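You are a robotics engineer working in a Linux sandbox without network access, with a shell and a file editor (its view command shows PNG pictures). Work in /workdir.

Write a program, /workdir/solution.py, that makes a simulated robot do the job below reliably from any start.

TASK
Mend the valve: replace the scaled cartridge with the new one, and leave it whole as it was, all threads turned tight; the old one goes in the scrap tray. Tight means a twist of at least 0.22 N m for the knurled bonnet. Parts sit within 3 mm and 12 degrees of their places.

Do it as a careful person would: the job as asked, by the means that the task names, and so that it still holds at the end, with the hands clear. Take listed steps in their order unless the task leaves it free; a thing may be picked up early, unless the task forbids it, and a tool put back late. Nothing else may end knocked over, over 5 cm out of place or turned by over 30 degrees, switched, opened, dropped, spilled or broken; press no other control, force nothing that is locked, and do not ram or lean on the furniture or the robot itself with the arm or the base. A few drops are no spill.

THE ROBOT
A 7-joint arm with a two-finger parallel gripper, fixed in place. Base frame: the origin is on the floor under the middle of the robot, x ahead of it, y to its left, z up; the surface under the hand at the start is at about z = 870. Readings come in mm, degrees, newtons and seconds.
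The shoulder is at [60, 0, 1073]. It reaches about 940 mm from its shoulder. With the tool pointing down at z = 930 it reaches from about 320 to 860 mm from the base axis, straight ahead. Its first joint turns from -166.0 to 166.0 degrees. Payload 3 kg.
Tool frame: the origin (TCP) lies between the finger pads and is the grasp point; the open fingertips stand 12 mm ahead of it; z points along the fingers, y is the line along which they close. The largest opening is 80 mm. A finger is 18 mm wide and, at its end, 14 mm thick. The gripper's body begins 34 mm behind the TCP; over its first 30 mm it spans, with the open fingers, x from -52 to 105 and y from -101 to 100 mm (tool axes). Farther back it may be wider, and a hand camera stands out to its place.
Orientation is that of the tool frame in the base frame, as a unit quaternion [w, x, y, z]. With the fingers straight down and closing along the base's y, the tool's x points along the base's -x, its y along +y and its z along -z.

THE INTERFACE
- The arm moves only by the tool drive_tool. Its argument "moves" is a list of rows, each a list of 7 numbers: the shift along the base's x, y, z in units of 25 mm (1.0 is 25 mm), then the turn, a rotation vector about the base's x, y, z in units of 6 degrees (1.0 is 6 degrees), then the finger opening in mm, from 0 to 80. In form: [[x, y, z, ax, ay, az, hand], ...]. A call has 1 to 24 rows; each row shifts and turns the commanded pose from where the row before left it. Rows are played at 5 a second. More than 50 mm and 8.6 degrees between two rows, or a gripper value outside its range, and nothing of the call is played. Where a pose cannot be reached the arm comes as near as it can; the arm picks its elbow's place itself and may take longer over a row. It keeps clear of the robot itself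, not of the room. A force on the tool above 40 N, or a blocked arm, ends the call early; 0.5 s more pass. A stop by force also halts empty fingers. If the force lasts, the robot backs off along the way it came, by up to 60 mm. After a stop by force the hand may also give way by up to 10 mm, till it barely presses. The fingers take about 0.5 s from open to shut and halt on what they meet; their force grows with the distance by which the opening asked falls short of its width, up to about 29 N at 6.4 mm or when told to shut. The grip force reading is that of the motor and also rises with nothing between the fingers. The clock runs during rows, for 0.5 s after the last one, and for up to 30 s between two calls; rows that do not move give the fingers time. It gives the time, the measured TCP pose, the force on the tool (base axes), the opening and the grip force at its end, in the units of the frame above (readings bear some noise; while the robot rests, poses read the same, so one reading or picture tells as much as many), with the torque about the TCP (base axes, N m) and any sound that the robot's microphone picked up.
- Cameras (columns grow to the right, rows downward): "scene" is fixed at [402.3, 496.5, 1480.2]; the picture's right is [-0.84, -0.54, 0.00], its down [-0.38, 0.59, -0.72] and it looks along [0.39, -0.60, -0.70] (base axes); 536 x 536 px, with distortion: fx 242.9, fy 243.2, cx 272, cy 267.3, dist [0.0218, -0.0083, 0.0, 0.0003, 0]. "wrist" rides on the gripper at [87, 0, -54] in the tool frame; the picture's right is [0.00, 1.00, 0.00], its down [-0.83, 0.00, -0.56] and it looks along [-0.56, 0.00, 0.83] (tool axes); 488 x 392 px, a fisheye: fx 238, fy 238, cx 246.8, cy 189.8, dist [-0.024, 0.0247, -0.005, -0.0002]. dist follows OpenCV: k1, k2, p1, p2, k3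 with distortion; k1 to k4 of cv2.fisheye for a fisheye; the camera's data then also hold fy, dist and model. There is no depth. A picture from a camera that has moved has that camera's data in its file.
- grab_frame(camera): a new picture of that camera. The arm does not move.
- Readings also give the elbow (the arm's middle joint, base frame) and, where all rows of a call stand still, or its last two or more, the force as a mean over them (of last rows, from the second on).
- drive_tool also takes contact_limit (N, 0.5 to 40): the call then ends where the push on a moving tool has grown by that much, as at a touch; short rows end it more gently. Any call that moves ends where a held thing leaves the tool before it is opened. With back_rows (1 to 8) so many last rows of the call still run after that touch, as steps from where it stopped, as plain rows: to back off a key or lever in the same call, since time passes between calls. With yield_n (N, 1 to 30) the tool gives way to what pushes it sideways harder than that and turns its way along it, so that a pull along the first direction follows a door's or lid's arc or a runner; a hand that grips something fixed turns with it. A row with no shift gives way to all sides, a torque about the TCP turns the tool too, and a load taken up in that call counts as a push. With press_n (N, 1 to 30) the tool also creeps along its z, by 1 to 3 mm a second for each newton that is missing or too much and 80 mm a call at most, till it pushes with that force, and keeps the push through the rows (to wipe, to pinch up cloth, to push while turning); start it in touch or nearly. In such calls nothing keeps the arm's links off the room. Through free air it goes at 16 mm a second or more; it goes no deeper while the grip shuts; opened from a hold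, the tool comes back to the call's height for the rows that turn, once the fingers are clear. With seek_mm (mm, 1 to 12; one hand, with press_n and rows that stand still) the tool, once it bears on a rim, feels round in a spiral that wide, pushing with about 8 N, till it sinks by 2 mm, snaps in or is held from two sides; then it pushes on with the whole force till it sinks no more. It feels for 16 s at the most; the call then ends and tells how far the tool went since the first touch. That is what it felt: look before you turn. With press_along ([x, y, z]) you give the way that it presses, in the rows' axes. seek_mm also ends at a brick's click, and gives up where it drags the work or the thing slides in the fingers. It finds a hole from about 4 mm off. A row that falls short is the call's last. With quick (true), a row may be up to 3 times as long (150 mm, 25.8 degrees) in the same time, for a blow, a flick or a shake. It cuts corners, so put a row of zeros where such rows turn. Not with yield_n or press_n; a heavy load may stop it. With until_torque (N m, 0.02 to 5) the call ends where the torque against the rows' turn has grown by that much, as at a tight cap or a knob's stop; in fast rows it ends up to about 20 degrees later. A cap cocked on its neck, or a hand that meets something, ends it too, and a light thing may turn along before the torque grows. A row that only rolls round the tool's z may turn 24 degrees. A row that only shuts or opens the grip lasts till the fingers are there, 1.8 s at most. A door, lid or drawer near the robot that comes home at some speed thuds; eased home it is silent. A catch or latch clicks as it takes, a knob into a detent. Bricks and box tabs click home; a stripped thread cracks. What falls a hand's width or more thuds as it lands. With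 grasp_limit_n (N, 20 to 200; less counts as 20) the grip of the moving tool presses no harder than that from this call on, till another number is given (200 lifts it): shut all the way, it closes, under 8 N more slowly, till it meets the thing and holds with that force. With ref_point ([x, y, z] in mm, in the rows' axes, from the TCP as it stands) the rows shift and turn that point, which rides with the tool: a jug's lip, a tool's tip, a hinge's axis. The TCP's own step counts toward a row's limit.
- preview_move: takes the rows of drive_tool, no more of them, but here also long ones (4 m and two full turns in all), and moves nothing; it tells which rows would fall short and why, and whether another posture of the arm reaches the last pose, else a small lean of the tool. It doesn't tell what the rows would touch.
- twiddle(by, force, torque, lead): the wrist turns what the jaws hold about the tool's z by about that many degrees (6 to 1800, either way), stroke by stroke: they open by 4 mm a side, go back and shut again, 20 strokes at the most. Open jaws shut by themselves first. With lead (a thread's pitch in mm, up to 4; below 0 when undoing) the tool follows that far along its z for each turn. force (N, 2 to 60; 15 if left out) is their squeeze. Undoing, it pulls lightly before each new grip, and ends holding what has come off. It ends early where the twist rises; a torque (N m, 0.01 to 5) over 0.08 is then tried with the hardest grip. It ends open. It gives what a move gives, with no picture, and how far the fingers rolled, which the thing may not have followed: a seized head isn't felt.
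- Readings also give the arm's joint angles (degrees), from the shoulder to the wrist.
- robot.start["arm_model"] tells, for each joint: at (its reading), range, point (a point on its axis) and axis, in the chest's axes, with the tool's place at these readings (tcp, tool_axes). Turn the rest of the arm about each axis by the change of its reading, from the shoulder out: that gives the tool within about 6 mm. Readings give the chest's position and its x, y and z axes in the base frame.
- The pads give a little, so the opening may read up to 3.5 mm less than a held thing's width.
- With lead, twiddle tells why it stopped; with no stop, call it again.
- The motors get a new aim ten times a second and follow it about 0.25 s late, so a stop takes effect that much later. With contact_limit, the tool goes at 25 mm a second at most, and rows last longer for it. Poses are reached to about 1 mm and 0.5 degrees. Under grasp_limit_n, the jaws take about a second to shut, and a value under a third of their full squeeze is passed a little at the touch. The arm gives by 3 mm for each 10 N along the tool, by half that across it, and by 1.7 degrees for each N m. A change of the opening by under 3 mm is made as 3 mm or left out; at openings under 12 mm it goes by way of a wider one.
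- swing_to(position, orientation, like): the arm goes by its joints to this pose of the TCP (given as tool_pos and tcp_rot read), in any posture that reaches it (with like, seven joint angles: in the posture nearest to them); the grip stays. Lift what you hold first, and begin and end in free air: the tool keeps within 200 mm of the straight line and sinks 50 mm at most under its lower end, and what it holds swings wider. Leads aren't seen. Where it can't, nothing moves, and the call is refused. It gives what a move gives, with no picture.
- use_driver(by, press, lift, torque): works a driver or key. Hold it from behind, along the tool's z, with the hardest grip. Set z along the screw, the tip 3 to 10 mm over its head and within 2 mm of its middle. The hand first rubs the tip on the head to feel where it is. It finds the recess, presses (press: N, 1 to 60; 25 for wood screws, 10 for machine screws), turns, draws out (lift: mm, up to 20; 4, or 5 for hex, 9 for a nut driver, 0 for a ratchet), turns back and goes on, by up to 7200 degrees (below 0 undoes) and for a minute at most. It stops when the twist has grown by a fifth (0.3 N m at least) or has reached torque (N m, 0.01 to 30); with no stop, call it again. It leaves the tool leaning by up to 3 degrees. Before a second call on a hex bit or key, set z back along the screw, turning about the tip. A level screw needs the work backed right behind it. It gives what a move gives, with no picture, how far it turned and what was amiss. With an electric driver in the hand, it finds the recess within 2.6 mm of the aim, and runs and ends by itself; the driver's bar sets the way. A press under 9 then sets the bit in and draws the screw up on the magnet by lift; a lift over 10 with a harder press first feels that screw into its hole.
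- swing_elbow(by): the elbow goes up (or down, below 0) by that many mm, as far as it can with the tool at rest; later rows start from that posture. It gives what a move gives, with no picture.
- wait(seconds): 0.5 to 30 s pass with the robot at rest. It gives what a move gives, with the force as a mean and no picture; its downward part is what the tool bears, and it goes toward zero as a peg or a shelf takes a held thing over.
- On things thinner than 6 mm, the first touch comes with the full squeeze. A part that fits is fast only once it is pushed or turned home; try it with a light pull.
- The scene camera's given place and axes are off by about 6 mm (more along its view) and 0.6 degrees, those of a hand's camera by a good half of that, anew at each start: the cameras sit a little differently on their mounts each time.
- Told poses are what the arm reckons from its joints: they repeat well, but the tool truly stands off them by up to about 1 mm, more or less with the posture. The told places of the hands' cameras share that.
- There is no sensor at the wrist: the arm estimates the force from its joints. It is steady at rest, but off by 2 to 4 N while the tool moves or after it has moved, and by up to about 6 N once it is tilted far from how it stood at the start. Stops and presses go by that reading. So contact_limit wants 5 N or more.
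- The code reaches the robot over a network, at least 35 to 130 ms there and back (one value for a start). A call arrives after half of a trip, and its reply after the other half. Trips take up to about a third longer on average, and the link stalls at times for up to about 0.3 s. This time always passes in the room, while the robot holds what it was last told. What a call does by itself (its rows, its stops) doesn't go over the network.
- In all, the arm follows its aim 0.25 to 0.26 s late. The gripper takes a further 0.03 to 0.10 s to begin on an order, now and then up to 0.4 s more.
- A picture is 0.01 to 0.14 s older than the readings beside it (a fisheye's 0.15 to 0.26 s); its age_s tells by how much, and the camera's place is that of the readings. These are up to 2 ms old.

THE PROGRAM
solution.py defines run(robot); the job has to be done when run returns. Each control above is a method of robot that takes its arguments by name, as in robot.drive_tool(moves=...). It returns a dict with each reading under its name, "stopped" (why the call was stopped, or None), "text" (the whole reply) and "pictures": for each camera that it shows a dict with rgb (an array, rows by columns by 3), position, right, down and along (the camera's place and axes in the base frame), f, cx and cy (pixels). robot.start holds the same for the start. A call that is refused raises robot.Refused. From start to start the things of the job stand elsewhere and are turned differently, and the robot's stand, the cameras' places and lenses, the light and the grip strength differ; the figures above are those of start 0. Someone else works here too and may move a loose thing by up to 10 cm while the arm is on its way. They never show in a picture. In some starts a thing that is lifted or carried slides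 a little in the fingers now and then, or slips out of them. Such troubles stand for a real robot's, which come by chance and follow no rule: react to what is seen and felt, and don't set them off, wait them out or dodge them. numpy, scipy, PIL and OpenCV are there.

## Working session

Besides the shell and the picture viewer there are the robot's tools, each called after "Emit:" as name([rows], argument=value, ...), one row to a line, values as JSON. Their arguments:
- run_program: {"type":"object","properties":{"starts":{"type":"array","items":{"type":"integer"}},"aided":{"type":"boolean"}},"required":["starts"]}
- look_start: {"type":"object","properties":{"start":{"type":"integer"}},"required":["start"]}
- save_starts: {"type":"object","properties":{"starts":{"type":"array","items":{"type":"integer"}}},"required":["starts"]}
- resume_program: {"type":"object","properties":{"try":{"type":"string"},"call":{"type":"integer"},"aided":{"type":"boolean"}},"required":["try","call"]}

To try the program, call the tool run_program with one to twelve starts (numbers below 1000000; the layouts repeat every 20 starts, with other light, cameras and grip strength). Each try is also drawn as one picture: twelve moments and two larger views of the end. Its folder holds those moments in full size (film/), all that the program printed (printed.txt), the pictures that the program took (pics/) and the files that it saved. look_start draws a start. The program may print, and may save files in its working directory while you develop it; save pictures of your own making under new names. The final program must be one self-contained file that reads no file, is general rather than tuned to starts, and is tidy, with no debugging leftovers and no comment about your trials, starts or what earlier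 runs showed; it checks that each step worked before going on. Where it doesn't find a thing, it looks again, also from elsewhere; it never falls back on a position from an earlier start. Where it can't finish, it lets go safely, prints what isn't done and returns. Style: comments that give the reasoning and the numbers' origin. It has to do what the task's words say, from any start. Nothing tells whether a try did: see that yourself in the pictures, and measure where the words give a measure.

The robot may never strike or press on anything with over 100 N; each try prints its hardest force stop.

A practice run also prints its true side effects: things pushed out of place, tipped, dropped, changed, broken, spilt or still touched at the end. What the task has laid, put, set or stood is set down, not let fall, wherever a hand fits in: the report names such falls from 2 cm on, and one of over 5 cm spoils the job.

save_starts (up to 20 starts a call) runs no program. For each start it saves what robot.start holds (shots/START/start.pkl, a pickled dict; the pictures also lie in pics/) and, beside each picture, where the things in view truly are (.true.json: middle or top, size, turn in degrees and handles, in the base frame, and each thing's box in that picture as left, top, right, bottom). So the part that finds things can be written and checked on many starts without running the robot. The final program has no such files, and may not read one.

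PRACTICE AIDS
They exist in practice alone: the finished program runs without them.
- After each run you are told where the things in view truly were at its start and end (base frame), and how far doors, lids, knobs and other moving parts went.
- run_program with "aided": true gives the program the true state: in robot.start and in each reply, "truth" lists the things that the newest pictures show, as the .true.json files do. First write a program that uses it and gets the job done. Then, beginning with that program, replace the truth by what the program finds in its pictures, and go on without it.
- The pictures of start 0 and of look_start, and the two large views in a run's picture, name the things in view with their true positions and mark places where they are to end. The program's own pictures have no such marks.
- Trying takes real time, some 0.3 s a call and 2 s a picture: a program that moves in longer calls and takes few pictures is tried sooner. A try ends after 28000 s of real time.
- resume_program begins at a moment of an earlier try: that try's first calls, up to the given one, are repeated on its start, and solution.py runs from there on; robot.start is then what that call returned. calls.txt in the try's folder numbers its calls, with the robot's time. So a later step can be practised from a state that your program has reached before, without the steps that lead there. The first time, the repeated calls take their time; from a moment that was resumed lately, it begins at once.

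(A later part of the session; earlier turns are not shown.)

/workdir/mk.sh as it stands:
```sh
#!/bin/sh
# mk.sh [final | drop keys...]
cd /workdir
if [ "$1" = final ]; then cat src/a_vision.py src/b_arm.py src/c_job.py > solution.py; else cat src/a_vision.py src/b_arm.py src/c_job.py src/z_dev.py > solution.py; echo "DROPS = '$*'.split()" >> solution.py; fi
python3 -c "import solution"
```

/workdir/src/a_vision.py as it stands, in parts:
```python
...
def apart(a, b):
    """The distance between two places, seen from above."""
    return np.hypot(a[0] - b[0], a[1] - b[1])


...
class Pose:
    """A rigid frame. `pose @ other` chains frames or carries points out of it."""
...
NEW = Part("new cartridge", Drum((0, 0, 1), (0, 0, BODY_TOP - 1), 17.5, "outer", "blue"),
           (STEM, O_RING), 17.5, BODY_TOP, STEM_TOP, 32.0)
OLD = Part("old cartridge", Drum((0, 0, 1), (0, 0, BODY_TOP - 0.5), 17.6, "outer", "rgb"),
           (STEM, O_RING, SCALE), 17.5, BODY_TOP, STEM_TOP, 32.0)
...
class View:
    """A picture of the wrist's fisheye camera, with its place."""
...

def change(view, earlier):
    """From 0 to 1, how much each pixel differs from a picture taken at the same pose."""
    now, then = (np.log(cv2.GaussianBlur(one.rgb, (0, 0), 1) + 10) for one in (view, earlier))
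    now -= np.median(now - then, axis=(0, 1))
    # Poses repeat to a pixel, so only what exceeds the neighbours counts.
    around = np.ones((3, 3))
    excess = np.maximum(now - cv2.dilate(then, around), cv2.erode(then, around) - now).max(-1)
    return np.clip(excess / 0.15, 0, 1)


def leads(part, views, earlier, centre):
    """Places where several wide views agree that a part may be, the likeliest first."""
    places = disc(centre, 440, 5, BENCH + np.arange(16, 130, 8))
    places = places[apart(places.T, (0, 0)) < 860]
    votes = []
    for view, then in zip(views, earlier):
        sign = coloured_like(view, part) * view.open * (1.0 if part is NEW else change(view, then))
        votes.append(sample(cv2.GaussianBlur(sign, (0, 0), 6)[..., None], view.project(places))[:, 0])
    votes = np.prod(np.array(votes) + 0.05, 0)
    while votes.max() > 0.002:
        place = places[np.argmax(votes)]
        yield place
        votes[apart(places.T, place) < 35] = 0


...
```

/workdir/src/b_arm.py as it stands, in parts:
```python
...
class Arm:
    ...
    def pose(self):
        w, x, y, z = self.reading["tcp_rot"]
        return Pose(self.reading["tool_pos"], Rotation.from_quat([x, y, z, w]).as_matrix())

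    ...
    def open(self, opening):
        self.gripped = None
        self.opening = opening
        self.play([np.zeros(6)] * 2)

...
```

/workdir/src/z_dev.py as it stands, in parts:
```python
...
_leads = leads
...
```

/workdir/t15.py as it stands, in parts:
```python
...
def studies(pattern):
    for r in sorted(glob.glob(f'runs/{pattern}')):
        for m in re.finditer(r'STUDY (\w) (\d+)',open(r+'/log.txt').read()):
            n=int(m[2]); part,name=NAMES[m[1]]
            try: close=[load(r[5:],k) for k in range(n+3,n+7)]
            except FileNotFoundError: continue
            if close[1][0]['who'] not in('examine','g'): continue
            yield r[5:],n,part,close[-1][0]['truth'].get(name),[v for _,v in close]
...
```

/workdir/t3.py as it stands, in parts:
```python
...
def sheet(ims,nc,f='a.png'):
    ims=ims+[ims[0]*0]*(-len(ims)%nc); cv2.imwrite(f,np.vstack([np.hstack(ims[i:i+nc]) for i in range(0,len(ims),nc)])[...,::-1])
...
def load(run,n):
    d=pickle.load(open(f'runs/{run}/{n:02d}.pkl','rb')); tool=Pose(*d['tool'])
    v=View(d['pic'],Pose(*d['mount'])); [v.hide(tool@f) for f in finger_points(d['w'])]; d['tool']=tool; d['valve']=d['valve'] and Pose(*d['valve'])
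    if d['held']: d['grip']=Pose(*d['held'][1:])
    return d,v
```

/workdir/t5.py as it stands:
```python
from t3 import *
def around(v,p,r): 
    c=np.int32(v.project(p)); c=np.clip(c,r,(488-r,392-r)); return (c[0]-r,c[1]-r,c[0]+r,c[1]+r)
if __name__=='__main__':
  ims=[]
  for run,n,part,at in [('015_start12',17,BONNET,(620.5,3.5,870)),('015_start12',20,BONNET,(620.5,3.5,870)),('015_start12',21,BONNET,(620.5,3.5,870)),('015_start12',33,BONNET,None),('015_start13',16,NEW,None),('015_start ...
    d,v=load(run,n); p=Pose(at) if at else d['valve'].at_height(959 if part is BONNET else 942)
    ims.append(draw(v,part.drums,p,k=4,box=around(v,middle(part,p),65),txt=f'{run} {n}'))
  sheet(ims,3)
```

```bash
cd /workdir; sed -n 1,420p src/c_job.py
```

```text
# --------------------------------------------------------------------- job

LOOK_HEIGHT = BENCH + 190   # the fingertips clear even a cartridge stuck on the rim
# Tool places and headings from which the camera takes in the whole work area.
SURVEYS = (((520, 120), 0), ((500, 330), 20), ((500, -120), -10), ((560, 220), 90), ((440, 100), 0))
SURVEY_HEIGHT = BENCH + 350
OVERVIEWS = ((-40, -130), (-40, 190), (-40, 0))     # tool places, from the valve
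STEM_GRIP = 55.5        # TCP over a cartridge's foot: the fingertips 1.5 mm over its shoulder
BONNET_GRIP = 19.0      # TCP over the bonnet's foot: the fingertips stay off the valve's body
BONNET_WIDTH = 2 * BONNET.radius
BONNET_OPENING = 66.0
# Tilted further at a part on the bench, the camera or the wrist would touch it.
LEAST_TILT, MOST_TILT = -33, 42
# A part that is let go at this lean settles on the nearest face; it would
# take twice as much to make it tip the other way.
SETTLES = 16
STROKE = 215.0          # of the wrist, well inside its range
# The valve stands loose on the bench and spins at about 0.35 N m. Aiming the
# gripping hand this much lower presses it down with some 12 N, which holds it.
PRESS = 4.5
# 0.22 N m is asked for; half as much again covers the reading's error.
TIGHT = 0.33
NUDGE = 2.0             # once seated, the twist grows by 0.1 N m over this angle
ATTEMPTS = 5            # at each step of the job

Grasp = namedtuple("Grasp", "tool opening width")
Held = namedtuple("Held", "part grip")      # `grip`: the part's pose in the tool frame


def footings(grip):
    """The ways to put down a part held so: the hand's tilt, the lean at which
    the part comes to rest (0 or 90), and by how much it has yet to settle."""
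    for tilt in range(LEAST_TILT + 3, MOST_TILT + 1, 2):
        lean = (hand((0, 0, 0), 0, tilt) @ grip).lean
        for rest in (0, 90):
            if abs(lean - rest) <= SETTLES:
                yield tilt, rest, abs(lean - rest)


def stem_grasps(pose):
    """Ways to take an upright cartridge by the flats of its stem."""
    for tilt in (0, 10, -10, 18, -18, 26, -26):
        # Tilted, a corner of each fingertip dips by half the finger's width.
        dip = 9 * np.sin(np.radians(abs(tilt)))
        for turn in (0, 90, 180, 270):
            yield Grasp(hand(pose @ (0, 0, STEM_GRIP + dip), pose.yaw + turn, tilt), 30, STEM_WIDTH)


def body_grasps(part, pose):
    """Ways to take a part in any pose: across its body or, if it lies, by its ends."""
    along = bearing(pose.axes[:, 2])
    holds = [(heading, part.hold, 2 * part.radius) for heading in
             (range(0, 360, 15) if abs(pose.lean - 90) > 82 else (along, along + 180))]
    if abs(pose.lean - 90) < 10:
        holds += [(along + turn, part.length / 2, part.length) for turn in (90, 270)]
    for heading, height, width in holds:
        at = pose @ (0, 0, height)
        # The fingertips reach up to 15 mm below the TCP.
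        at[2] = max(at[2], hull(part, pose)[:, 2].min() + 19)
        for tilt in (0, 10, -10, 18, -18, 26, -26, LEAST_TILT):
            for play in (16, 9):
                yield Grasp(hand(at, heading, tilt), width + play, width)


class Job:
    def __init__(self, robot):
        self.robot = robot
        self.arm = Arm(robot)
        self.mount = Pose()     # where the camera truly sits, in its told frame
        self.valve = None       # as last seen
        self.axis = None        # the valve's pose for turning the bonnet
        self.valve_top = CARTRIDGE_SEAT + STEM_TOP
        self.tray = None
        self.clutter = None
        self.overviews = []     # (tool place, view) of the untouched bench
        self.seen = {}          # part -> its last known pose off the valve
        self.held = None
        self.unscrewed = 0.0    # the bonnet's angle from its seat

    # ---- getting about

    def obstacles(self, but=None):
        """The known things as upright columns: rows of x, y, radius and top."""
        columns = [(*self.valve.at[:2], 26, self.valve_top)]
        for x, y, radius, top in ([(x, 0, 17, 70) for x in range(-110, 111, 20)]       # pipes
                                  + [(0, y, 16, 70) for y in (-34, 34)]                # side plugs
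                                  + [(x, y, 15, 25) for x in range(-105, 106, 15) for y in (-25, 25)]):  # block
            columns.append((*(self.valve @ (x, y, 0))[:2], radius, BENCH + top))
        if self.tray:
            for x, y in grid(np.linspace(-1, 1, 21), np.linspace(-1, 1, 13)):
                if max(abs(x), abs(y)) == 1:
                    rim = self.tray @ (x * (TRAY_SIZE[0] / 2 - 2), y * (TRAY_SIZE[1] / 2 - 2), 0)
                    columns.append((*rim[:2], 3, TRAY_RIM))
        for part, pose in self.seen.items():
            if part is not but:
                columns.append((*middle(part, pose)[:2], part.radius + 10 * (pose.lean > 45),
                                hull(part, pose)[:, 2].max()))
        return np.array(columns)

    def awkwardness(self, tool, opening, but=None, load=np.zeros((0, 3))):
        """A cost for a tool pose; infinite if the hand, or the points of its
        load, do not fit in there. Its unit is one degree of tilt."""
        points = tool @ hand_points(opening)
        # Beyond 840 mm the arm is stretched out.
        if points[:, 2].min() < BENCH + 1.5 or strain(tool) > SWING or apart(tool.at, (0, 0)) > 840:
            return np.inf
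        x, y, radius, top = self.obstacles(but).T
        both = np.vstack([points, load])
        beside = np.hypot(both[:, :1] - x, both[:, 1:2] - y) - radius
        gap = np.maximum(beside, both[:, 2:] - top).min()
        if gap < 2.5:   # poses are good to about 2 mm
            return np.inf
        # Clutter is of unknown height: the lower the hand is over it, the worse.
        over = points[self.clutter.under(points), 2] - BENCH
        risk = 15 * len(over) / len(points) + max(0, 70 - over.min(initial=70))
        return (180 - tool.lean) + max(0, 15 - gap) + risk + strain(tool) / 30

    def best_reachable(self, options, what):
        """From (cost, tool pose, option), the cheapest option that the arm reaches."""
        for cost, tool, option in sorted(options, key=lambda one: one[0])[:40]:
            if np.isfinite(cost) and self.arm.reaches(tool):
                return option
        raise Mishap(f"there is no room for the hand to {what}")

    def clear_height(self, tool):
        """The TCP's height at which what it holds passes over the valve; a part
        is carried no higher than that."""
        if not self.held:
            return LOOK_HEIGHT
        lowest = hull(self.held.part, tool @ self.held.grip)[:, 2].min()
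        return self.valve_top + 10 + max(tool.at[2] - lowest, 15)

    def travel(self, tool):
        """Go to a tool pose by a way that clears everything on the bench."""
        height = max(self.clear_height(self.arm.pose), self.clear_height(tool))
        step = 25 if self.held else 45
        if self.arm.pose.at[2] < height - 3:
            self.arm.goto(self.arm.pose.at_height(height), step)
        self.arm.goto(tool.at_height(max(height, tool.at[2])), step)
        if tool.at[2] < height - 3:
            self.arm.goto(tool, step)

    # ---- looking

    def picture(self):
        return self.robot.grab_frame(camera="wrist")["pictures"]["wrist"]

    def look(self):
        view = View(self.picture(), self.mount)
        for finger in finger_points(self.arm.reading["grip_width"]):
            view.hide(self.arm.pose @ finger)
        return view

    def look_at(self, place, headings=range(0, 360, 15)):
        """A view from almost straight above a place, at the handiest heading."""
        height = self.clear_height(self.arm.pose)
        tools = [hand((*place[:2], height), heading) @ Pose((-40, 0, 0)) for heading in headings]
        now = heading_of(self.arm.pose)
        self.travel(min(tools, key=lambda tool: self.awkwardness(tool, 0) + abs(heading_of(tool) - now) / 30))
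        return self.look()

    def go_high(self, place, heading=0):
        """Go to where the camera has a wide view."""
        if self.arm.pose.at[2] < SURVEY_HEIGHT - 30:
            self.arm.goto(self.arm.pose.at_height(SURVEY_HEIGHT - 30))
        self.arm.goto(hand((*place, SURVEY_HEIGHT), heading))

    def survey_for(self, finder, name):
        """Look for something from one place after another."""
        for place, heading in SURVEYS:
            self.go_high(place, heading)
            found = finder(self.look())
            if found:
                return found
        raise Mishap(f"the {name} was not found")

    def get_bearings(self):
        """Find the valve, find on it how the camera sits on its mount, and note
        how the bench looks before anything is touched."""
        self.valve = self.survey_for(find_valve, "valve")
        places = self.valve.at[:2] + np.array(OVERVIEWS)
        wide, close = [], []
        for place in places:
            self.go_high(place)
            wide.append(self.picture())
        for turn in (-45, 35, 115):
            self.travel(hand(self.valve.at_height(LOOK_HEIGHT).at, easy_heading(self.valve.at) + turn))
            close.append(self.picture())
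        found = calibrate(wide[-1:] + close, self.valve)
        if found.support < 0.45:
            raise Mishap("the valve does not show clearly")
        self.valve = self.axis = found.pose
        self.mount = found.correction
        views = [View(picture, self.mount) for picture in wide]
        self.overviews = list(zip(places, views))
        self.clutter = Clutter(views[-1], self.valve.at)
        self.tray = find_tray(views[1]) or self.survey_for(find_tray, "tray")
        for place in islice(leads(NEW, views, views, self.valve.at), 1):
            self.seen[NEW] = Pose(place).at_height(BENCH)

    def look_at_valve(self):
        """Measure the valve afresh, from across its pipes; returns the view."""
        for _ in range(3):
            before = self.valve
            view = self.look_at(before.at, (before.yaw - 90, before.yaw + 90))
            self.valve = find_valve(view) or self.survey_for(find_valve, "valve")
            # The jaws drag the loose valve to where it is believed to be, so
            # following each look's error would make it creep.
            if apart(self.valve.at, self.axis.at) > 4:
                self.axis = self.valve
            if apart(self.valve.at, before.at) < 10 and apart(self.arm.pose.at, self.valve.at) < 60:
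                return view
        raise Mishap("the valve does not show clearly")

    def look_at_tray(self):
        """Measure the tray afresh, with its length across the picture."""
        for _ in range(3):
            before = self.tray
            view = self.look_at(before.at, (before.yaw - 90, before.yaw + 90))
            self.tray = find_tray(view) or self.survey_for(find_tray, "tray")
            if apart(self.tray.at, before.at) < 25:
                return view
        raise Mishap("the tray does not show clearly")

    def examine(self, part, place):
        """The pose of a part that rests near a place in any way, or None."""
        # Views from a ring round the place give its height and show its ends.
        views = [self.look_at(place)]
        above = self.arm.pose
        for x, y in ((35, 0), (-45, 65), (-45, -65)):
            self.arm.goto(above @ Pose((x, y, 0)))
            views.append(self.look())
        return find_fallen(views, part, place)

    def sightings(self, part):
        """Try to find a loose part: where it was last, then wherever the bench
        has changed. Yields a pose or None for each try."""
        last = self.seen.pop(part, None)
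        if last:
            place = middle(part, last)
            yield find_standing(self.look_at(place), part, place) if last.lean < 20 else self.examine(part, place)
        views = []
        for place, _ in self.overviews:
            self.go_high(place)
            views.append(self.look())
        places = leads(part, views, [view for _, view in self.overviews], self.valve.at)
        others = [middle(other, pose) for other, pose in self.seen.items()]
        for place in islice((p for p in places if all(apart(p, other) > 25 for other in others)), 4):
            yield self.examine(part, place)

    def locate(self, part):
        for pose in filter(None, self.sightings(part)):
            self.seen[part] = pose
            return pose
        raise Mishap(f"the {part.name} was not found")

    def check_grip(self, view):
        """Measure how the held part sits in the jaws: it may have slid or swung
        in the plane of the pads."""
        part, grip = self.held
        tool = self.arm.pose
        fits = []
        for x, z, tilt in [(0, 0, 0), *grid([-4, 0, 4], [0, 5], [-10, 0, 10])]:
            guess = tool @ Pose((x, 0, z), spin(y=tilt)) @ grip
            fits.append(fit([part.body, *(part.marks if part is BONNET else ())], guess, [view],
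                            (3, 0.5, 3, 0.5, 4, 0), tool, (6, 4, 2, 2)))
            if fits[0].support > 0.5:
                break
        found = max(fits, key=lambda one: one.support)
        if found.support > 0.4:
            self.held = Held(part, tool.inverse() @ found.pose)

    # ---- handling

    def handiest(self, part, grasps, further=lambda grasp: 0):
        """The best of some grasps; `further` adds the cost of what is to follow."""
        return self.best_reachable([(self.awkwardness(g.tool, g.opening, part) + further(g) - g.opening, g.tool, g)
                                    for g in grasps], f"take the {part.name}")

    def close_on(self, part, pose, grasp):
        """From just over a part, sink round it and shut the jaws."""
        self.arm.settle(grasp.tool.at_height(hull(part, pose)[:, 2].max() + 18))
        self.arm.feel_down(grasp.tool.at[2], step=4)
        if self.arm.pose.at[2] > grasp.tool.at[2] + 2.5:
            for finger in finger_points(grasp.opening):
                self.clutter.mark(grasp.tool @ finger.mean(0), 12)
            raise Mishap(f"the fingers met something at the {part.name}")
        self.arm.grip(grasp.width)
        # The jaws have drawn the part into the plane between them.
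        grip = self.arm.pose.inverse() @ pose
        self.held = Held(part, grip.shifted(y=-(grip @ (0, 0, part.length / 2))[1]))

    def pick(self, part, pose, grasp):
        """Take a loose part, after a last look in case it was moved."""
        self.arm.open(grasp.opening)
        self.travel(grasp.tool.shifted(z=55))
        found = fit([part.body], pose, [self.look()], (3, 3, 0.5, 0, 0, 0), reaches=(7, 4, 2))
        if found.support < 0.3 or apart(found.pose.at, pose.at) > 3:
            raise Mishap(f"the {part.name} has moved")
        self.close_on(part, pose, grasp)
        del self.seen[part]

    def held_pose(self):
        return self.arm.pose @ self.held.grip

    def tool_for(self, pose):
        """The tool pose that puts the held part at a pose."""
        return pose @ self.held.grip.inverse()

    def placings(self, at, further=lambda pose, rest: 0):
        """Ways to put the held part down at a place: (cost, tool pose, tool pose)."""
        part, grip = self.held
        now = heading_of(self.arm.pose)
        for tilt, rest, unsettled in footings(grip):
            for heading in range(0, 360, 15):
                tool = hand((0, 0, 0), heading, tilt)
                points = hull(part, tool @ grip)
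                shift = at - (*(tool @ grip @ (0, 0, part.length / 2))[:2], points[:, 2].min())
                tool = tool.shifted(*shift)
                cost = self.awkwardness(tool, self.arm.gripped + 12, part, points + shift)
                if np.isfinite(cost):
                    cost += 3 * unsettled + abs(heading_of(tool) - now) / 30 + further(tool @ grip, rest)
                    yield cost, tool, tool

    def let_go(self):
        # The jaws open further for a stem, so that they do not catch its corners.
        self.arm.open(self.arm.gripped + (12 if self.arm.gripped > 20 else 22))
        self.held = None
        self.arm.goto(self.arm.pose.at_height(LOOK_HEIGHT), step=25)

    def set_down(self, tool):
        """Put the held part down and let go, unless it lands on something else."""
        self.travel(tool.shifted(z=18))
        self.arm.feel_down(tool.at[2] - 10, step=2)
        # It may have slid down in the jaws by 10 mm.
        if not -8 < self.arm.pose.at[2] - tool.at[2] < 13:
            self.clutter.mark(tool.at, 20)
            raise Mishap(f"the {self.held.part.name} found no level footing")
        self.seen[self.held.part] = tool @ self.held.grip
        self.let_go()

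    def bare_places(self):
        """Places on bare bench, the roomiest and nearest to the valve first."""
        places = self.clutter.places.reshape(-1, 3)
        room = self.clutter.room().ravel()
        for x, y, radius, _ in self.obstacles(self.held.part):
            room = np.minimum(room, apart(places.T, (x, y)) - radius)
        reach = apart(places.T, (0, 0))
        merit = np.minimum(room, 80) - 0.2 * apart(places.T, self.valve.at) - np.maximum(reach - 740, 0)
        merit[(room < 35) | (reach < 380) | (reach > 800)] = -np.inf
        while np.isfinite(merit.max()):
            place = places[np.argmax(merit)]
            yield place, merit.max()
            merit[apart(places.T, place) < 35] = -np.inf

    def park(self):
        """Put the held part on bare bench: upright if the grip allows that, or
        else lying so that it can be stood up next."""
        part = self.held.part

        def next_turn(pose, rest):
            if rest == 0:
                return 0
            tool = hand(pose @ (0, 0, part.hold), bearing(pose.axes[:, 2]) + 180, LEAST_TILT)
            return 500 + min(self.awkwardness(tool, 2 * part.radius + 16, part), 200)

        options = [(cost - merit, tool, tool) for place, merit in islice(self.bare_places(), 5)
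                   for cost, tool, _ in self.placings(place, next_turn)]
        self.set_down(self.best_reachable(options, f"put the {part.name} down"))

    def stand_up(self, part):
        """Find a loose part, and turn it upright if it is not; returns its pose.

        The hand turns it by a quarter at a time: it is taken with the camera's
        side low and put down with that side high.
        """
        for _ in range(6):
            pose = self.locate(part)
            if pose.lean < 8:
                return Pose(pose.at)

            def left_to_turn(grasp):
                return 3 * min((rest + unsettled for _, rest, unsettled in footings(grasp.tool.inverse() @ pose)),
                               default=np.inf)

            self.pick(part, pose, self.handiest(part, body_grasps(part, pose), left_to_turn))
            self.park()
        raise Mishap(f"the {part.name} could not be stood up")

    def bring_over_valve(self, yaw):
        """Carry the held part over the valve, turned by `yaw` from it, and measure
        both in one picture, so that the camera's and the arm's errors drop out."""
        for _ in range(3):
            self.travel(self.tool_for(self.valve.at_height(self.valve_top + 10) @ Pose(axes=spin(z=yaw))))
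            view = self.look()
            self.check_grip(view)
            view.hide(hull(self.held.part, self.held_pose()))
            found = fit(VALVE, self.valve, [view], (1, 1, 0, 0, 0, 0.2))
            if found.support > 0.35:
                self.valve = found.pose
                return
            self.look_at_valve()
        raise Mishap("the valve does not show clearly")

    def feed(self, goal, entry, trials):
        """Lower the held part on to the valve until it stands at `goal`.

        `entry` is the height at which its foot could first touch. If it is
        held up on the way, it is lifted and offered again, moved by the next
        of `trials` (x, y and turn).
        """
        for x, y, turn in trials:
            target = goal.shifted(x, y) @ Pose(axes=spin(z=turn))
            self.arm.settle(self.tool_for(target.at_height(entry + 4)), self.held.grip.at)
            self.arm.feel_down(self.tool_for(target).at[2] - 7)
            if self.held_pose().at[2] < goal.at[2] + 3.5:
                return
            self.arm.rise(entry + 4 - self.held_pose().at[2], rest=1)
```

```bash
cd /workdir; sed -n '421,$p' src/c_job.py
```

```text
            self.check_grip(self.look())
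        raise Mishap(f"the {self.held.part.name} does not go on to the valve")

    # ---- the bonnet's thread

    def bonnet_pose(self):
        return self.axis.at_height(BONNET_SEAT + PITCH * np.clip(self.unscrewed, 0, THREAD) / 360)

    def take_bonnet_on_valve(self, heading):
        pose = self.bonnet_pose()
        grasp = Grasp(hand(pose @ (0, 0, BONNET_GRIP), heading), BONNET_OPENING, BONNET_WIDTH)
        self.arm.open(grasp.opening)
        self.travel(grasp.tool.at_height(LOOK_HEIGHT))
        self.close_on(BONNET, pose, grasp)
        self.held = None    # it is gripped, but the valve still bears it

    def regrip(self, heading):
        """Take the bonnet anew at a heading, at the height its thread has brought it to."""
        self.arm.open(BONNET_OPENING)
        self.arm.roll(heading - heading_of(self.arm.pose))
        self.arm.rise(self.bonnet_pose().at[2] + BONNET_GRIP - self.arm.pose.at[2])
        self.arm.grip(BONNET_WIDTH)

    def across_pipes(self):
        """The handier of the two headings at which the camera sees both pipes."""
        easy = easy_heading(self.valve.at)
        return easy + wrap(2 * (self.valve.yaw + 90 - easy)) / 2

    def loosen(self):
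        """Break the gripped bonnet free, and see that the valve stays behind."""
        for press in (PRESS, 2 * PRESS, 3 * PRESS):
            # The twist is gone after some 15 degrees; a little more without
            # pressing shows whether it is.
            self.arm.rise(-press)
            self.arm.roll(24, step=2)
            self.arm.rise(press)
            self.arm.roll(12, step=4, rest=1)
            valve = find_valve(self.look())
            if not valve:
                raise Mishap("the valve does not show clearly")
            spun = wrap(valve.yaw - self.valve.yaw)
            if spun < 6:
                self.unscrewed = 36 - spun
                return
            self.arm.roll(-spun, step=4)
        raise Mishap("the valve turns along with the bonnet")

    def unscrew(self):
        """Turn the bonnet off, stroke by stroke; ends holding it."""
        self.take_bonnet_on_valve(self.across_pipes() - 36)
        if self.unscrewed < 30:
            self.loosen()
        # The last stroke runs well past the thread's end, so that the bonnet
        # is never let go while it is only just free.
        for _ in range(14):
            self.regrip(easy_heading(self.valve.at) - STROKE / 2)
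            left = max(THREAD + 105 - self.unscrewed, 120)
            last = left <= STROKE
            if last:
                unloaded = self.arm.load()
                self.arm.rise(1.5)
            self.unscrewed += self.arm.roll(left / np.ceil(left / STROKE))
            if last:
                # The bonnet weighs 1.5 N and the valve over 13 N.
                self.arm.rise(4, step=2)
                if self.arm.load() > unloaded - 6:
                    self.held = Held(BONNET, Pose((0, 0, BONNET_GRIP), DOWN))
                    return
                self.arm.rise(-5.5, step=2)
        raise Mishap("the bonnet does not come off")

    def tighten(self):
        """One stroke of small steps, until the twist rises; ends open.
        Returns the twist that the jaws were last putting on the bonnet."""
        self.arm.rise(-PRESS)
        twists = []
        while len(twists) * NUDGE < STROKE:
            self.arm.play([(0, 0, -PITCH * NUDGE / 360, 0, 0, -NUDGE)])
            self.unscrewed = max(self.unscrewed - NUDGE, 0)
            twists.append(self.arm.reading["moment"][2])
            # The wrist's own friction, 0.15 N m at the most, is in the reading.
            idle = min(np.median(twists[:-6]), 0.15) if len(twists) > 12 else 0.15
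            if len(twists) >= 3 and np.mean(twists[-3:]) - idle > TIGHT:
                break
        # The reading's error changes with each move but holds at rest, so
        # its fall as the jaws open is the true twist.
        self.arm.open(BONNET_OPENING)
        return twists[-1] - self.arm.reading["moment"][2]

    def screw_down(self):
        """Run the bonnet down its thread and tighten it; returns the twist."""
        first = easy_heading(self.valve.at) + STROKE / 2
        # Fast strokes stop 70 degrees short of the seat: met at speed, it
        # would spin the valve. For the same reason they end at any drag.
        drags = 0
        while self.unscrewed > 75 and drags < 2:
            self.regrip(first)
            left = self.unscrewed - 70
            stroke = left / np.ceil(left / STROKE)
            self.arm.rise(-PITCH * stroke / 360)
            turned = -self.arm.roll(-stroke, until_torque=0.35)
            self.unscrewed -= turned
            drags = drags + 1 if turned < min(stroke - 10, 40) else 0
        for _ in range(9):
            self.regrip(first)
            twist = self.tighten()
            if twist > TIGHT:
                self.arm.goto(self.arm.pose.at_height(LOOK_HEIGHT), step=25)
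                return twist
        raise Mishap("the bonnet does not get tight")

    # ---- the steps of the job; each can be begun again after a mishap

    def take_off_bonnet(self):
        view = self.look_at_valve()
        if height_on_valve(view, self.valve, BONNET, BONNET_SEAT) is None:
            self.stand_up(BONNET)
        else:
            self.unscrew()
            self.park()
        if not cartridge_in(self.look_at_valve(), self.valve):
            raise Mishap("the bonnet is still on")

    def is_home(self, part, view):
        """Whether this cartridge is in the valve, and all the way down."""
        if cartridge_in(view, self.valve) is not part:
            return False
        height = height_on_valve(view, self.valve, part, CARTRIDGE_SEAT)
        return height is not None and abs(height) < 4

    def scrap_old_cartridge(self):
        if self.is_home(OLD, self.look_at_valve()):
            pose = self.valve.at_height(CARTRIDGE_SEAT)
            self.valve_top = NECK_TOP
            grasp = self.handiest(OLD, stem_grasps(pose), lambda g: abs(heading_of(g.tool) - self.across_pipes()) / 10)
            self.arm.open(grasp.opening)
            self.travel(grasp.tool.at_height(LOOK_HEIGHT))
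            self.close_on(OLD, pose, grasp)
            self.arm.rise(NECK_TOP + 10 - CARTRIDGE_SEAT)
        else:
            pose = self.locate(OLD)
            self.pick(OLD, pose, self.handiest(OLD, body_grasps(OLD, pose)))
        self.look_at_tray()
        self.set_down(self.best_reachable(self.placings(self.tray.at), "reach into the tray"))
        self.check_scrap()

    def check_scrap(self):
        self.look_at_tray()
        x, y, _ = self.tray.inverse() @ middle(OLD, self.locate(OLD))
        if abs(x) > TRAY_SIZE[0] / 2 - 12 or abs(y) > TRAY_SIZE[1] / 2 - 12:
            raise Mishap("the old cartridge is not in the tray")

    def fit_new_cartridge(self):
        if not self.is_home(NEW, self.look_at_valve()):
            pose = self.stand_up(NEW)
            keyed = find_key(self.look_at(pose.at), pose)
            if not keyed:
                raise Mishap("the new cartridge's mark does not show")

            def at_valve(grasp):
                return self.awkwardness(self.valve.at_height(LOOK_HEIGHT) @ keyed.inverse() @ grasp.tool, 30)

            self.pick(NEW, keyed, self.handiest(NEW, stem_grasps(keyed), at_valve))
            self.bring_over_valve(0)
            self.feed(self.valve.at_height(CARTRIDGE_SEAT), NECK_TOP,
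                      [(0, 0, 0), (0, 0, 0), (1.2, 0, 0), (-1.2, 0, 0), (0, 1.2, 0), (0, -1.2, 0), (0, 0, 5), (0, 0, -5)])
            self.let_go()
            if not self.is_home(NEW, self.look_at_valve()):
                raise Mishap("the new cartridge is not home")
        self.valve_top = CARTRIDGE_SEAT + STEM_TOP

    def put_on_bonnet(self):
        if height_on_valve(self.look_at_valve(), self.valve, BONNET, BONNET_SEAT) is None:
            pose = self.stand_up(BONNET)
            self.pick(BONNET, pose, self.handiest(BONNET, body_grasps(BONNET, pose)))
            yaw = self.held_pose().yaw + self.across_pipes() - heading_of(self.arm.pose) - self.valve.yaw
            self.unscrewed = THREAD
            self.bring_over_valve(yaw)
            # The thread's first turn holds it up 3 mm, until the jaws let go.
            self.feed(self.valve.at_height(self.bonnet_pose().at[2] + 3) @ Pose(axes=spin(z=yaw)), self.valve_top,
                      [(0, 0, 0), (0, 0, 0), (1.5, 0, 0), (-1.5, 0, 0), (0, 1.5, 0), (0, -1.5, 0)])
            self.arm.open(BONNET_OPENING)
            self.held = None
            self.arm.settle(hand(self.bonnet_pose() @ (0, 0, BONNET_GRIP), heading_of(self.arm.pose)))
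        else:
            self.take_bonnet_on_valve(self.across_pipes())
        twist = self.screw_down()
        height = height_on_valve(self.look_at_valve(), self.valve, BONNET, BONNET_SEAT)
        if height is None or height > 2:
            raise Mishap("the bonnet is not down")
        print(f"The bonnet is tight, at {twist:.2f} N m.")

    def recover(self):
        """Put down what the hand holds, and take the hand clear."""
        for left in reversed(range(4)):
            with suppress(Mishap, self.robot.Refused):
                if self.held and self.arm.gripped:
                    if left:
                        return self.park()
                    self.arm.feel_down(BENCH + 20, step=3)      # whatever lies below must do
                self.held = None
                self.arm.open(min(self.arm.reading["grip_width"] + 14, 80))
                return self.arm.goto(self.arm.pose.at_height(max(LOOK_HEIGHT, self.arm.pose.at[2])), step=25)

    def attempt(self, step):
        """Do a step, beginning it again after each mishap. False if it never works."""
        for _ in range(ATTEMPTS):
            try:
                step()
                return True
            except (Mishap, self.robot.Refused) as mishap:
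                print(f"Trouble: {mishap}.")
                self.recover()
        return False


def run(robot):
    job = Job(robot)
    steps = [(job.get_bearings, "find the valve and the tray"),
             (job.take_off_bonnet, "take the bonnet off"),
             (job.scrap_old_cartridge, "put the old cartridge in the tray"),
             (job.fit_new_cartridge, "fit the new cartridge"),
             (job.put_on_bonnet, "screw the bonnet on tight")]
    for index, (step, _) in enumerate(steps):
        if not job.attempt(step):
            print("Not done: " + "; ".join(what for _, what in steps[index:]) + ".")
            return
```

```bash
cd /workdir; cat t15.py; cat t16.py; cat t3.py | head -60; cat lg.sh; ls runs | tail -20; grep -h LEADS runs/022_*/log.txt
```

```text
from t5 import *
import re
NAMES={'b':(BONNET,'knurled bonnet'),'o':(OLD,'scaled cartridge'),'n':(NEW,'new cartridge')}
def studies(pattern):
    for r in sorted(glob.glob(f'runs/{pattern}')):
        for m in re.finditer(r'STUDY (\w) (\d+)',open(r+'/log.txt').read()):
            n=int(m[2]); part,name=NAMES[m[1]]
            try: close=[load(r[5:],k) for k in range(n+3,n+7)]
            except FileNotFoundError: continue
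            if close[1][0]['who'] not in('examine','g'): continue
            yield r[5:],n,part,close[-1][0]['truth'].get(name),[v for _,v in close]
if __name__=='__main__':
    T=load('022_start8',30)[0]['truth']; vc=np.array(T['shower valve']['centre'])
    for k in T:
        if 'flood' in k or 'leaflet' in k or 'valve' in k: print(k,np.array(T[k]['centre'])-vc*(1,1,0),{a:b for a,b in T[k].items() if a in('size','yaw','tilt','foot_top_z')})
    ims=[]
    for r,n,part,t,views in studies('022_*'):
        if t['tilt']>10 or (part is OLD and t['centre'][2]<920 and len(ims)<12 and r[-1]=='7'):
            for v in views[::2]+views[3:]: ims.append(draw(v,[],None,k=3,box=around(v,np.array(t['centre']),44),txt=f'{r[9:]} {part.name[0]} tilt {t["tilt"]}'))
    sheet(ims,6)
from t15 import *
S.fit=S._fit
ims=[]
for r,n,part,t,views in studies(sys.argv[1]):
    c=np.array(t['centre'])
    if len(sys.argv)>2 and t['tilt']<10: continue
    place=c+(5,-4,-3); t0=time.time()
    heights = place[2] + np.arange(-24, 25, 6)
    rough = guesses(views, part, range(0, 91, 18), disc(place, 24, 4, heights[heights > BENCH + 10]), 3)
    fits = [f for pose in islice(rough, 8) for f in fit_either_way(views, part, pose, (5, 5, 5, 15, 15, 0), (6, 4, 3))]
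    fits.sort(key=lambda f:-f.support)
    if not fits: print(r,part.name,'none',t['centre']); continue
    b=fits[0]; err=lambda f:(f.pose@(0,0,part.length/2)-c)
    riv=[f for f in fits if f.pose.axes[:,2]@b.pose.axes[:,2]<.9 or np.linalg.norm(f.pose.at-b.pose.at)>6]
    print(r[4:],part.name[0],'tilt',t['tilt'],f'lean {b.pose.lean:.0f} sup {b.support:.2f} err',err(b).round(1),'rival',riv and f'{riv[0].support:.2f} l{riv[0].pose.lean:.0f}',f'{time.time()-t0:.0f}s')
    if t['tilt']>10:
        for v in views[::2]+views[3:]: ims.append(draw(v,[part.body,*part.marks],b.pose,k=3,box=around(v,c,44),txt=f'{r[9:]} {part.name[0]} tilt {t["tilt"]}'))
if ims: sheet(ims,6)
import sys,pickle,glob,time
import solution as S
from solution import *
S._log=open('/dev/null','w')
M=pickle.load(open('mounts.pkl','rb'))
class R: start=None
def draw(v,drums,pose,k=3,box=(150,150,340,350),txt=''):
    im=cv2.resize(v.rgb.astype(np.uint8),None,fx=k,fy=k,interpolation=cv2.INTER_CUBIC)
    for d in drums:
        _,px,n,sh=v.trace(d,pose,3.); px,n=px[sh],n[sh]; o,w=v.find_edges(d.channel,px,n,2)
        for p,oo,ww in zip(px,o,w): cv2.circle(im,tuple(np.int32(p*k+(k-1)/2+.5)),2,(0,int(100+155*ww),0) if ww and abs(oo)<.9 else (255,0,255),-1)
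    im=im[box[1]*k:box[3]*k,box[0]*k:box[2]*k].copy(); cv2.putText(im,txt,(4,16),0,.55,(255,255,0),1); return im
def sheet(ims,nc,f='a.png'):
    ims=ims+[ims[0]*0]*(-len(ims)%nc); cv2.imwrite(f,np.vstack([np.hstack(ims[i:i+nc]) for i in range(0,len(ims),nc)])[...,::-1])
if __name__=='__main__':
  ims=[]
  for f in ['1/14_nheld','3/14_nheld','5/14_nheld','8/14_nheld','2/07_bheld','3/17_bheld2','6/17_bheld2','4/09_oheld']:
    f='runs/012_start'+f+'.pkl'; d=pickle.load(open(f,'rb')); m=M[f[:15]]; mount=Pose(m[:3],spin(*m[3:]).T); j=Job(R()); tag=f.split('_')[-1]
    j.arm.reading=dict(tool_pos=d['p'],tcp_rot=np.roll(Rotation.from_matrix(d['R']).as_quat(),1),grip_width=d['w']); v=View(d['pic'],mount)
    part={'b':BONNET,'n':NEW,'o':OLD}[tag[0]]; j.held=Held(part,Pose((0,0,18 if part is BONNET else 55.5),DOWN)); j.check_grip(v)
    im=draw(v,part.drums,j.held_pose(),k=3,box=(165,150,325,345),txt=f[9:]); 
    for p in v.project(j.arm.pose@hand_points(d['w'])[-12:]): cv2.circle(im,tuple(np.int32((p-(165,150))*3)),3,(255,255,0),-1)
    ims.append(im)
  sheet(ims,4)
def load(run,n):
    d=pickle.load(open(f'runs/{run}/{n:02d}.pkl','rb')); tool=Pose(*d['tool'])
    v=View(d['pic'],Pose(*d['mount'])); [v.hide(tool@f) for f in finger_points(d['w'])]; d['tool']=tool; d['valve']=d['valve'] and Pose(*d['valve'])
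    if d['held']: d['grip']=Pose(*d['held'][1:])
    return d,v
#!/bin/sh
# lg.sh run 'from' 'to' : compact log excerpt
awk "/$2/,/$3/" runs/$1/log.txt | sed -E 's/, /,/g; s/stopped in row/STOP/; s/: the .*//' | cut -c1-${4:-170}
018_start1
019_start1
020_start10
020_start11
020_start12
020_start13
020_start14
020_start17
021_start0
021_start1
021_start2
021_start3
022_start15
022_start16
022_start4
022_start5
022_start6
022_start7
022_start8
022_start9
LEADS new cartridge [[470.0, 421.0, 886.0], [510.0, 276.0, 926.0], [470.0, 386.0, 950.0], [470.0, 456.0, 886.0], [470.0, 351.0, 998.0]] truth [468.0, 419.0, 900.0]
LEADS bonnet [[690.0, 166.0, 886.0], [610.0, 276.0, 934.0], [530.0, 121.0, 886.0], [510.0, 151.0, 926.0], [655.0, 176.0, 934.0], [720.0, 146.0, 886.0]] truth [692.0, 161.0, 884.0]
LEADS old cartridge [[675.0, 173.0, 886.0], [610.0, 278.0, 966.0], [555.0, 408.0, 886.0], [705.0, 153.0, 886.0], [640.0, 183.0, 926.0], [525.0, 358.0, 886.0]] truth [563.0, 397.0, 891.0]
LEADS new cartridge [[511.0, 277.0, 926.0]] truth [299.0, 35.0, 17.0]
LEADS new cartridge [[406.0, 336.0, 894.0], [461.0, 176.0, 918.0], [411.0, 301.0, 950.0], [406.0, 371.0, 886.0], [411.0, 266.0, 998.0]] truth [403.0, 337.0, 900.0]
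LEADS bonnet [[556.0, 181.0, 966.0], [591.0, 181.0, 910.0], [821.0, 21.0, 918.0], [856.0, 11.0, 886.0], [831.0, -19.0, 886.0], [786.0, 31.0, 950.0]] truth [556.0, 175.0, 981.0]
LEADS old cartridge [[556.0, 181.0, 966.0], [851.0, -94.0, 942.0], [816.0, -84.0, 974.0], [806.0, 31.0, 918.0], [841.0, 21.0, 886.0], [771.0, 41.0, 958.0]] truth [554.0, 175.0, 972.0]
LEADS old cartridge [[706.0, -49.0, 886.0], [716.0, -89.0, 998.0], [656.0, -79.0, 886.0], [586.0, -189.0, 886.0], [676.0, -29.0, 910.0], [746.0, -109.0, 982.0]] truth [554.0, 175.0, 972.0]
LEADS new cartridge [[486.0, 256.0, 894.0], [461.0, 176.0, 918.0], [466.0, 221.0, 990.0]] truth [484.0, 255.0, 900.0]
LEADS new cartridge [[611.0, 330.0, 886.0], [561.0, 225.0, 918.0], [591.0, 300.0, 958.0], [576.0, 265.0, 990.0]] truth [609.0, 330.0, 900.0]
LEADS bonnet [[662.0, 116.0, 886.0], [652.0, 221.0, 934.0], [687.0, 91.0, 886.0], [617.0, 211.0, 998.0], [682.0, 201.0, 886.0], [637.0, 141.0, 934.0]] truth [667.0, 109.0, 884.0]
LEADS old cartridge [[654.0, 121.0, 886.0], [659.0, 226.0, 974.0], [699.0, 391.0, 886.0], [679.0, 96.0, 886.0], [644.0, 86.0, 886.0], [704.0, 426.0, 886.0]] truth [711.0, 409.0, 887.0]
LEADS new cartridge [[660.0, 227.0, 966.0], [565.0, 227.0, 918.0], [695.0, 242.0, 902.0], [690.0, 207.0, 918.0]] truth [657.0, 226.0, 972.0]
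LEADS new cartridge [[530.0, 320.0, 886.0], [510.0, 225.0, 926.0], [510.0, 275.0, 998.0]] truth [531.0, 319.0, 900.0]
LEADS bonnet [[654.0, 100.0, 886.0], [624.0, 120.0, 934.0], [594.0, 225.0, 942.0], [629.0, 220.0, 902.0], [589.0, 190.0, 998.0], [679.0, 75.0, 886.0]] truth [604.0, 225.0, 1027.0]
LEADS old cartridge [[644.0, 109.0, 886.0], [604.0, 224.0, 966.0], [614.0, 129.0, 918.0], [664.0, 79.0, 886.0], [509.0, 444.0, 902.0], [619.0, 84.0, 886.0]] truth [603.0, 225.0, 972.0]
LEADS new cartridge [[604.0, 225.0, 982.0], [509.0, 225.0, 926.0], [639.0, 220.0, 950.0], [664.0, 245.0, 886.0], [629.0, 255.0, 910.0], [659.0, 190.0, 902.0]] truth [531.0, 319.0, 900.0]
LEADS new cartridge [[685.0, 310.0, 894.0], [610.0, 225.0, 926.0], [660.0, 285.0, 958.0], [720.0, 315.0, 886.0], [690.0, 345.0, 886.0]] truth [687.0, 312.0, 900.0]
LEADS bonnet [[736.0, 80.0, 886.0], [696.0, 225.0, 942.0], [711.0, 105.0, 934.0], [731.0, 235.0, 886.0], [761.0, 55.0, 886.0], [676.0, 195.0, 998.0]] truth [737.0, 81.0, 884.0]
LEADS old cartridge [[726.0, 90.0, 886.0], [631.0, 360.0, 886.0], [706.0, 225.0, 974.0], [751.0, 65.0, 886.0], [616.0, 325.0, 950.0], [701.0, 115.0, 926.0]] truth [643.0, 366.0, 900.0]
LEADS new cartridge [[681.0, 435.0, 886.0], [611.0, 225.0, 926.0], [661.0, 405.0, 942.0], [656.0, 370.0, 982.0], [706.0, 460.0, 886.0], [671.0, 470.0, 886.0]] truth [679.0, 437.0, 900.0]
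LEADS new cartridge [[505.0, 280.0, 886.0], [510.0, 175.0, 918.0], [500.0, 215.0, 998.0], [485.0, 250.0, 958.0], [505.0, 315.0, 886.0]] truth [501.0, 280.0, 900.0]
LEADS bonnet [[685.0, 91.0, 894.0], [600.0, 171.0, 934.0], [650.0, 96.0, 934.0], [710.0, 66.0, 886.0], [635.0, 166.0, 886.0], [675.0, 56.0, 886.0]] truth [685.0, 86.0, 884.0]
LEADS old cartridge [[561.0, 246.0, 902.0], [606.0, 176.0, 966.0], [676.0, 96.0, 886.0], [641.0, 106.0, 926.0], [561.0, 281.0, 886.0], [651.0, 71.0, 886.0]] truth [577.0, 261.0, 900.0]
LEADS new cartridge [[535.0, 256.0, 886.0], [510.0, 176.0, 918.0], [515.0, 221.0, 990.0], [535.0, 291.0, 886.0]] truth [531.0, 257.0, 900.0]
LEADS new cartridge [[470.0, 186.0, 886.0], [510.0, 76.0, 926.0], [470.0, 151.0, 958.0], [485.0, 116.0, 998.0]] truth [466.0, 183.0, 900.0]
LEADS bonnet [[685.0, -29.0, 886.0], [595.0, 76.0, 950.0], [715.0, -49.0, 886.0], [655.0, -9.0, 926.0], [630.0, 71.0, 910.0], [620.0, 106.0, 886.0]] truth [694.0, -33.0, 884.0]
LEADS old cartridge [[680.0, -23.0, 886.0], [605.0, 77.0, 966.0], [560.0, 217.0, 886.0], [650.0, -3.0, 926.0], [705.0, -48.0, 886.0], [535.0, 192.0, 894.0]] truth [568.0, 229.0, 900.0]
LEADS new cartridge [[605.0, 72.0, 982.0], [510.0, 77.0, 918.0], [640.0, 67.0, 934.0], [640.0, 102.0, 894.0], [580.0, 97.0, 998.0], [620.0, 37.0, 950.0]] truth [609.0, 64.0, 987.0]
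LEADS new cartridge [[459.0, 290.0, 886.0], [459.0, 175.0, 926.0], [449.0, 215.0, 998.0], [454.0, 255.0, 958.0]] truth [461.0, 286.0, 900.0]
LEADS bonnet [[629.0, 75.0, 886.0], [544.0, 175.0, 942.0], [594.0, 85.0, 934.0], [654.0, 50.0, 886.0], [574.0, 155.0, 886.0], [574.0, 195.0, 886.0]] truth [634.0, 69.0, 884.0]
LEADS old cartridge [[578.0, 290.0, 886.0], [623.0, 75.0, 886.0], [553.0, 175.0, 966.0], [593.0, 95.0, 926.0], [603.0, 265.0, 886.0], [543.0, 280.0, 934.0]] truth [594.0, 289.0, 886.0]
LEADS new cartridge [[492.0, 245.0, 894.0], [457.0, 175.0, 918.0], [472.0, 210.0, 982.0]] truth [493.0, 243.0, 900.0]
```

```bash
cd /workdir; cat > t17.py <<'EOF'
from t15 import *
ims=[]
for r,n,part,t,views in studies('022_*'):
    if part is not OLD or t['centre'][2]>920: continue
    c=np.array(t['centre'])
    for k in (0,1,2):
        d,v=load(r,n+k); _,e=load(r,2+k)
        if k!=1 and k!=0: continue
        box=around(v,c,40)
        now,then=(np.log(cv2.GaussianBlur(o.rgb,(0,0),1)+10) for o in (v,e))
        df=now-then; df-=np.median(df,axis=(0,1))
        tint=(df[...,2]-df[...,0]); br=df.mean(-1)
        cr=lambda a:cv2.resize(np.clip(a,0,255).astype(np.uint8)[box[1]:box[3],box[0]:box[2]],None,fx=2,fy=2)
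        g=lambda a:np.dstack([a]*3)
        ims+= [cr(v.rgb),cr(g(128+tint*300)),cr(g(128+br*200))]
print(len(ims),set(i.shape for i in ims))
sheet(ims,6)
EOF
python3 t17.py
```

```text
30 {(160, 160, 3)}
```

View /workdir/a.png

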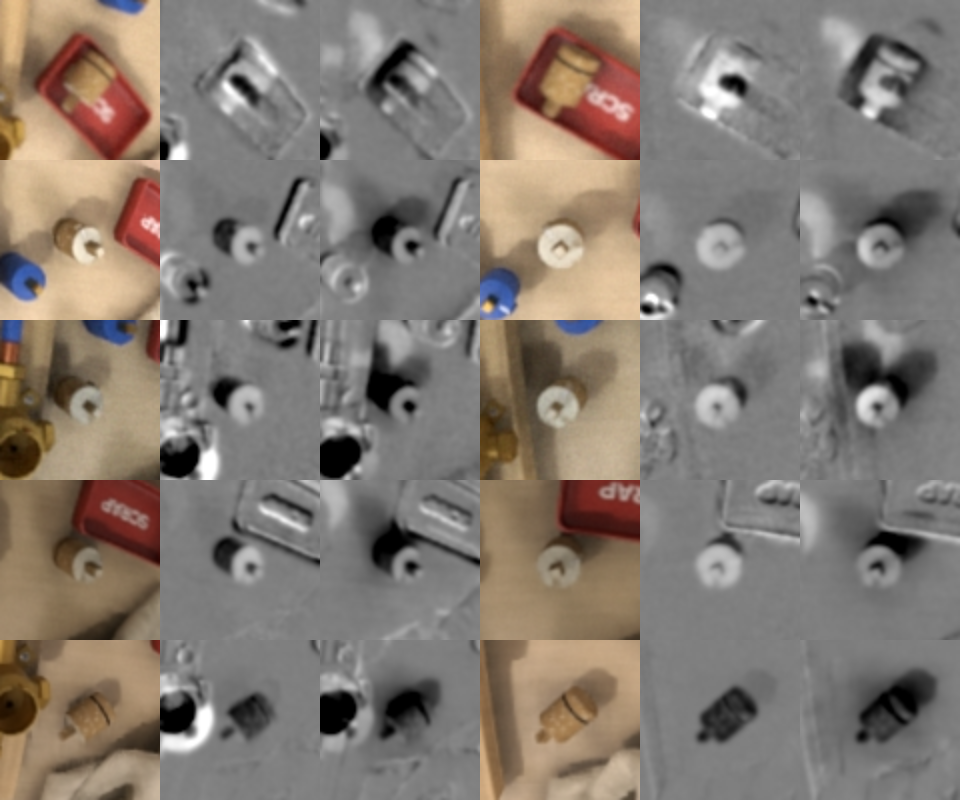

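```bash
cd /workdir; python3 - <<'EOF'
import re
s=open('src/a_vision.py').read()
old=s[s.index('def change(view, earlier):'):s.index('def leads(')]
new='''def change(view, earlier):
    """From 0 to 1, how much each pixel's tint differs from a picture taken at
    the same pose. Unlike the brightness, the tint ignores shadows."""
    logs = (np.log(cv2.GaussianBlur(one.rgb, (0, 0), 1) + 10) for one in (view, earlier))
    now, then = (log[..., 1:] - log[..., :1] for log in logs)
    now -= np.median(now - then, axis=(0, 1))
    # Poses repeat to a pixel, so only what exceeds the neighbours counts.
    around = np.ones((3, 3))
    excess = np.maximum(now - cv2.dilate(then, around), cv2.erode(then, around) - now).max(-1)
    # Grain gives 0.02, and the old cartridge on wood 0.15.
    return np.clip((excess - 0.02) / 0.1, 0, 1)


'''
open('src/a_vision.py','w').write(s.replace(old,new))
EOF
./mk.sh; cat > t18.py <<'EOF'
from t15 import *
for r,n,part,t,views in studies('022_*'):
    if part is NEW: continue
    c=np.array(t['centre']); now=[load(r,n+k)[1] for k in range(3)]; then=[load(r,2+k)[1] for k in range(3)]
    d=load(r,n)[0]; m=Pose(*d['mount'])
    then=[View(load(r,2+k)[0]['pic'],m) for k in range(3)]
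    L=list(islice(S._leads(part,now,then,d['valve'].at),6))
    b=np.array(d['truth']['knurled bonnet']['centre'])
    print(r[4:],part.name[0],t['tilt'],' '.join(('*' if apart(p,c)<30 else 'V' if apart(p,d['valve'].at)<45 else 'B' if apart(p,b)<45 else '?')+(str((p-c).round().astype(int).tolist()).replace(' ','') if apart(p,c)<30 else str(int(min(apart(p,b),apart(p,d['valve'].at))))) for p in L))
EOF
python3 t18.py
```

```text
start15 b 0 *[-2,5,2] V0 B39 B31 ?158 ?179
start15 o 90 B2 V5 *[-13,6,11] B38 *[22,-4,-5] B33
start16 b 0 *[0,1,-7] V36 ?268 ?304 ?337 ?336
start16 o 0 ?415 ?308 ?386 ?274 ?275 ?236
start4 b 0 *[0,2,2] V29 B36 V7 B33 B37
start5 b 0 ?134 ?106 *[-5,0,-93] ?167 V38 ?146
start5 o 0 ?134 *[1,-1,2] ?106 ?252 ?220 V35
start6 b 0 *[-1,-1,2] B35 V11 B35 V25 B34
start6 o 0 B1 V0 B35 *[3,-1,-14] B34 V35
start7 b 0 *[0,5,10] B37 V5 B32 B31 V30
start7 o 0 B5 V5 *[-1,-5,-6] B37 B32 V40
start8 b 0 *[-9,4,2] V5 *[21,-16,2] ?46 V30 B31
start8 o 0 B6 V5 *[2,-2,-14] B41 B28 V40
start9 b 0 *[-5,6,2] V5 B43 *[20,-19,2] V32 B32
start9 o 90 B1 *[-6,6,0] V5 B37 ?100 B33
```

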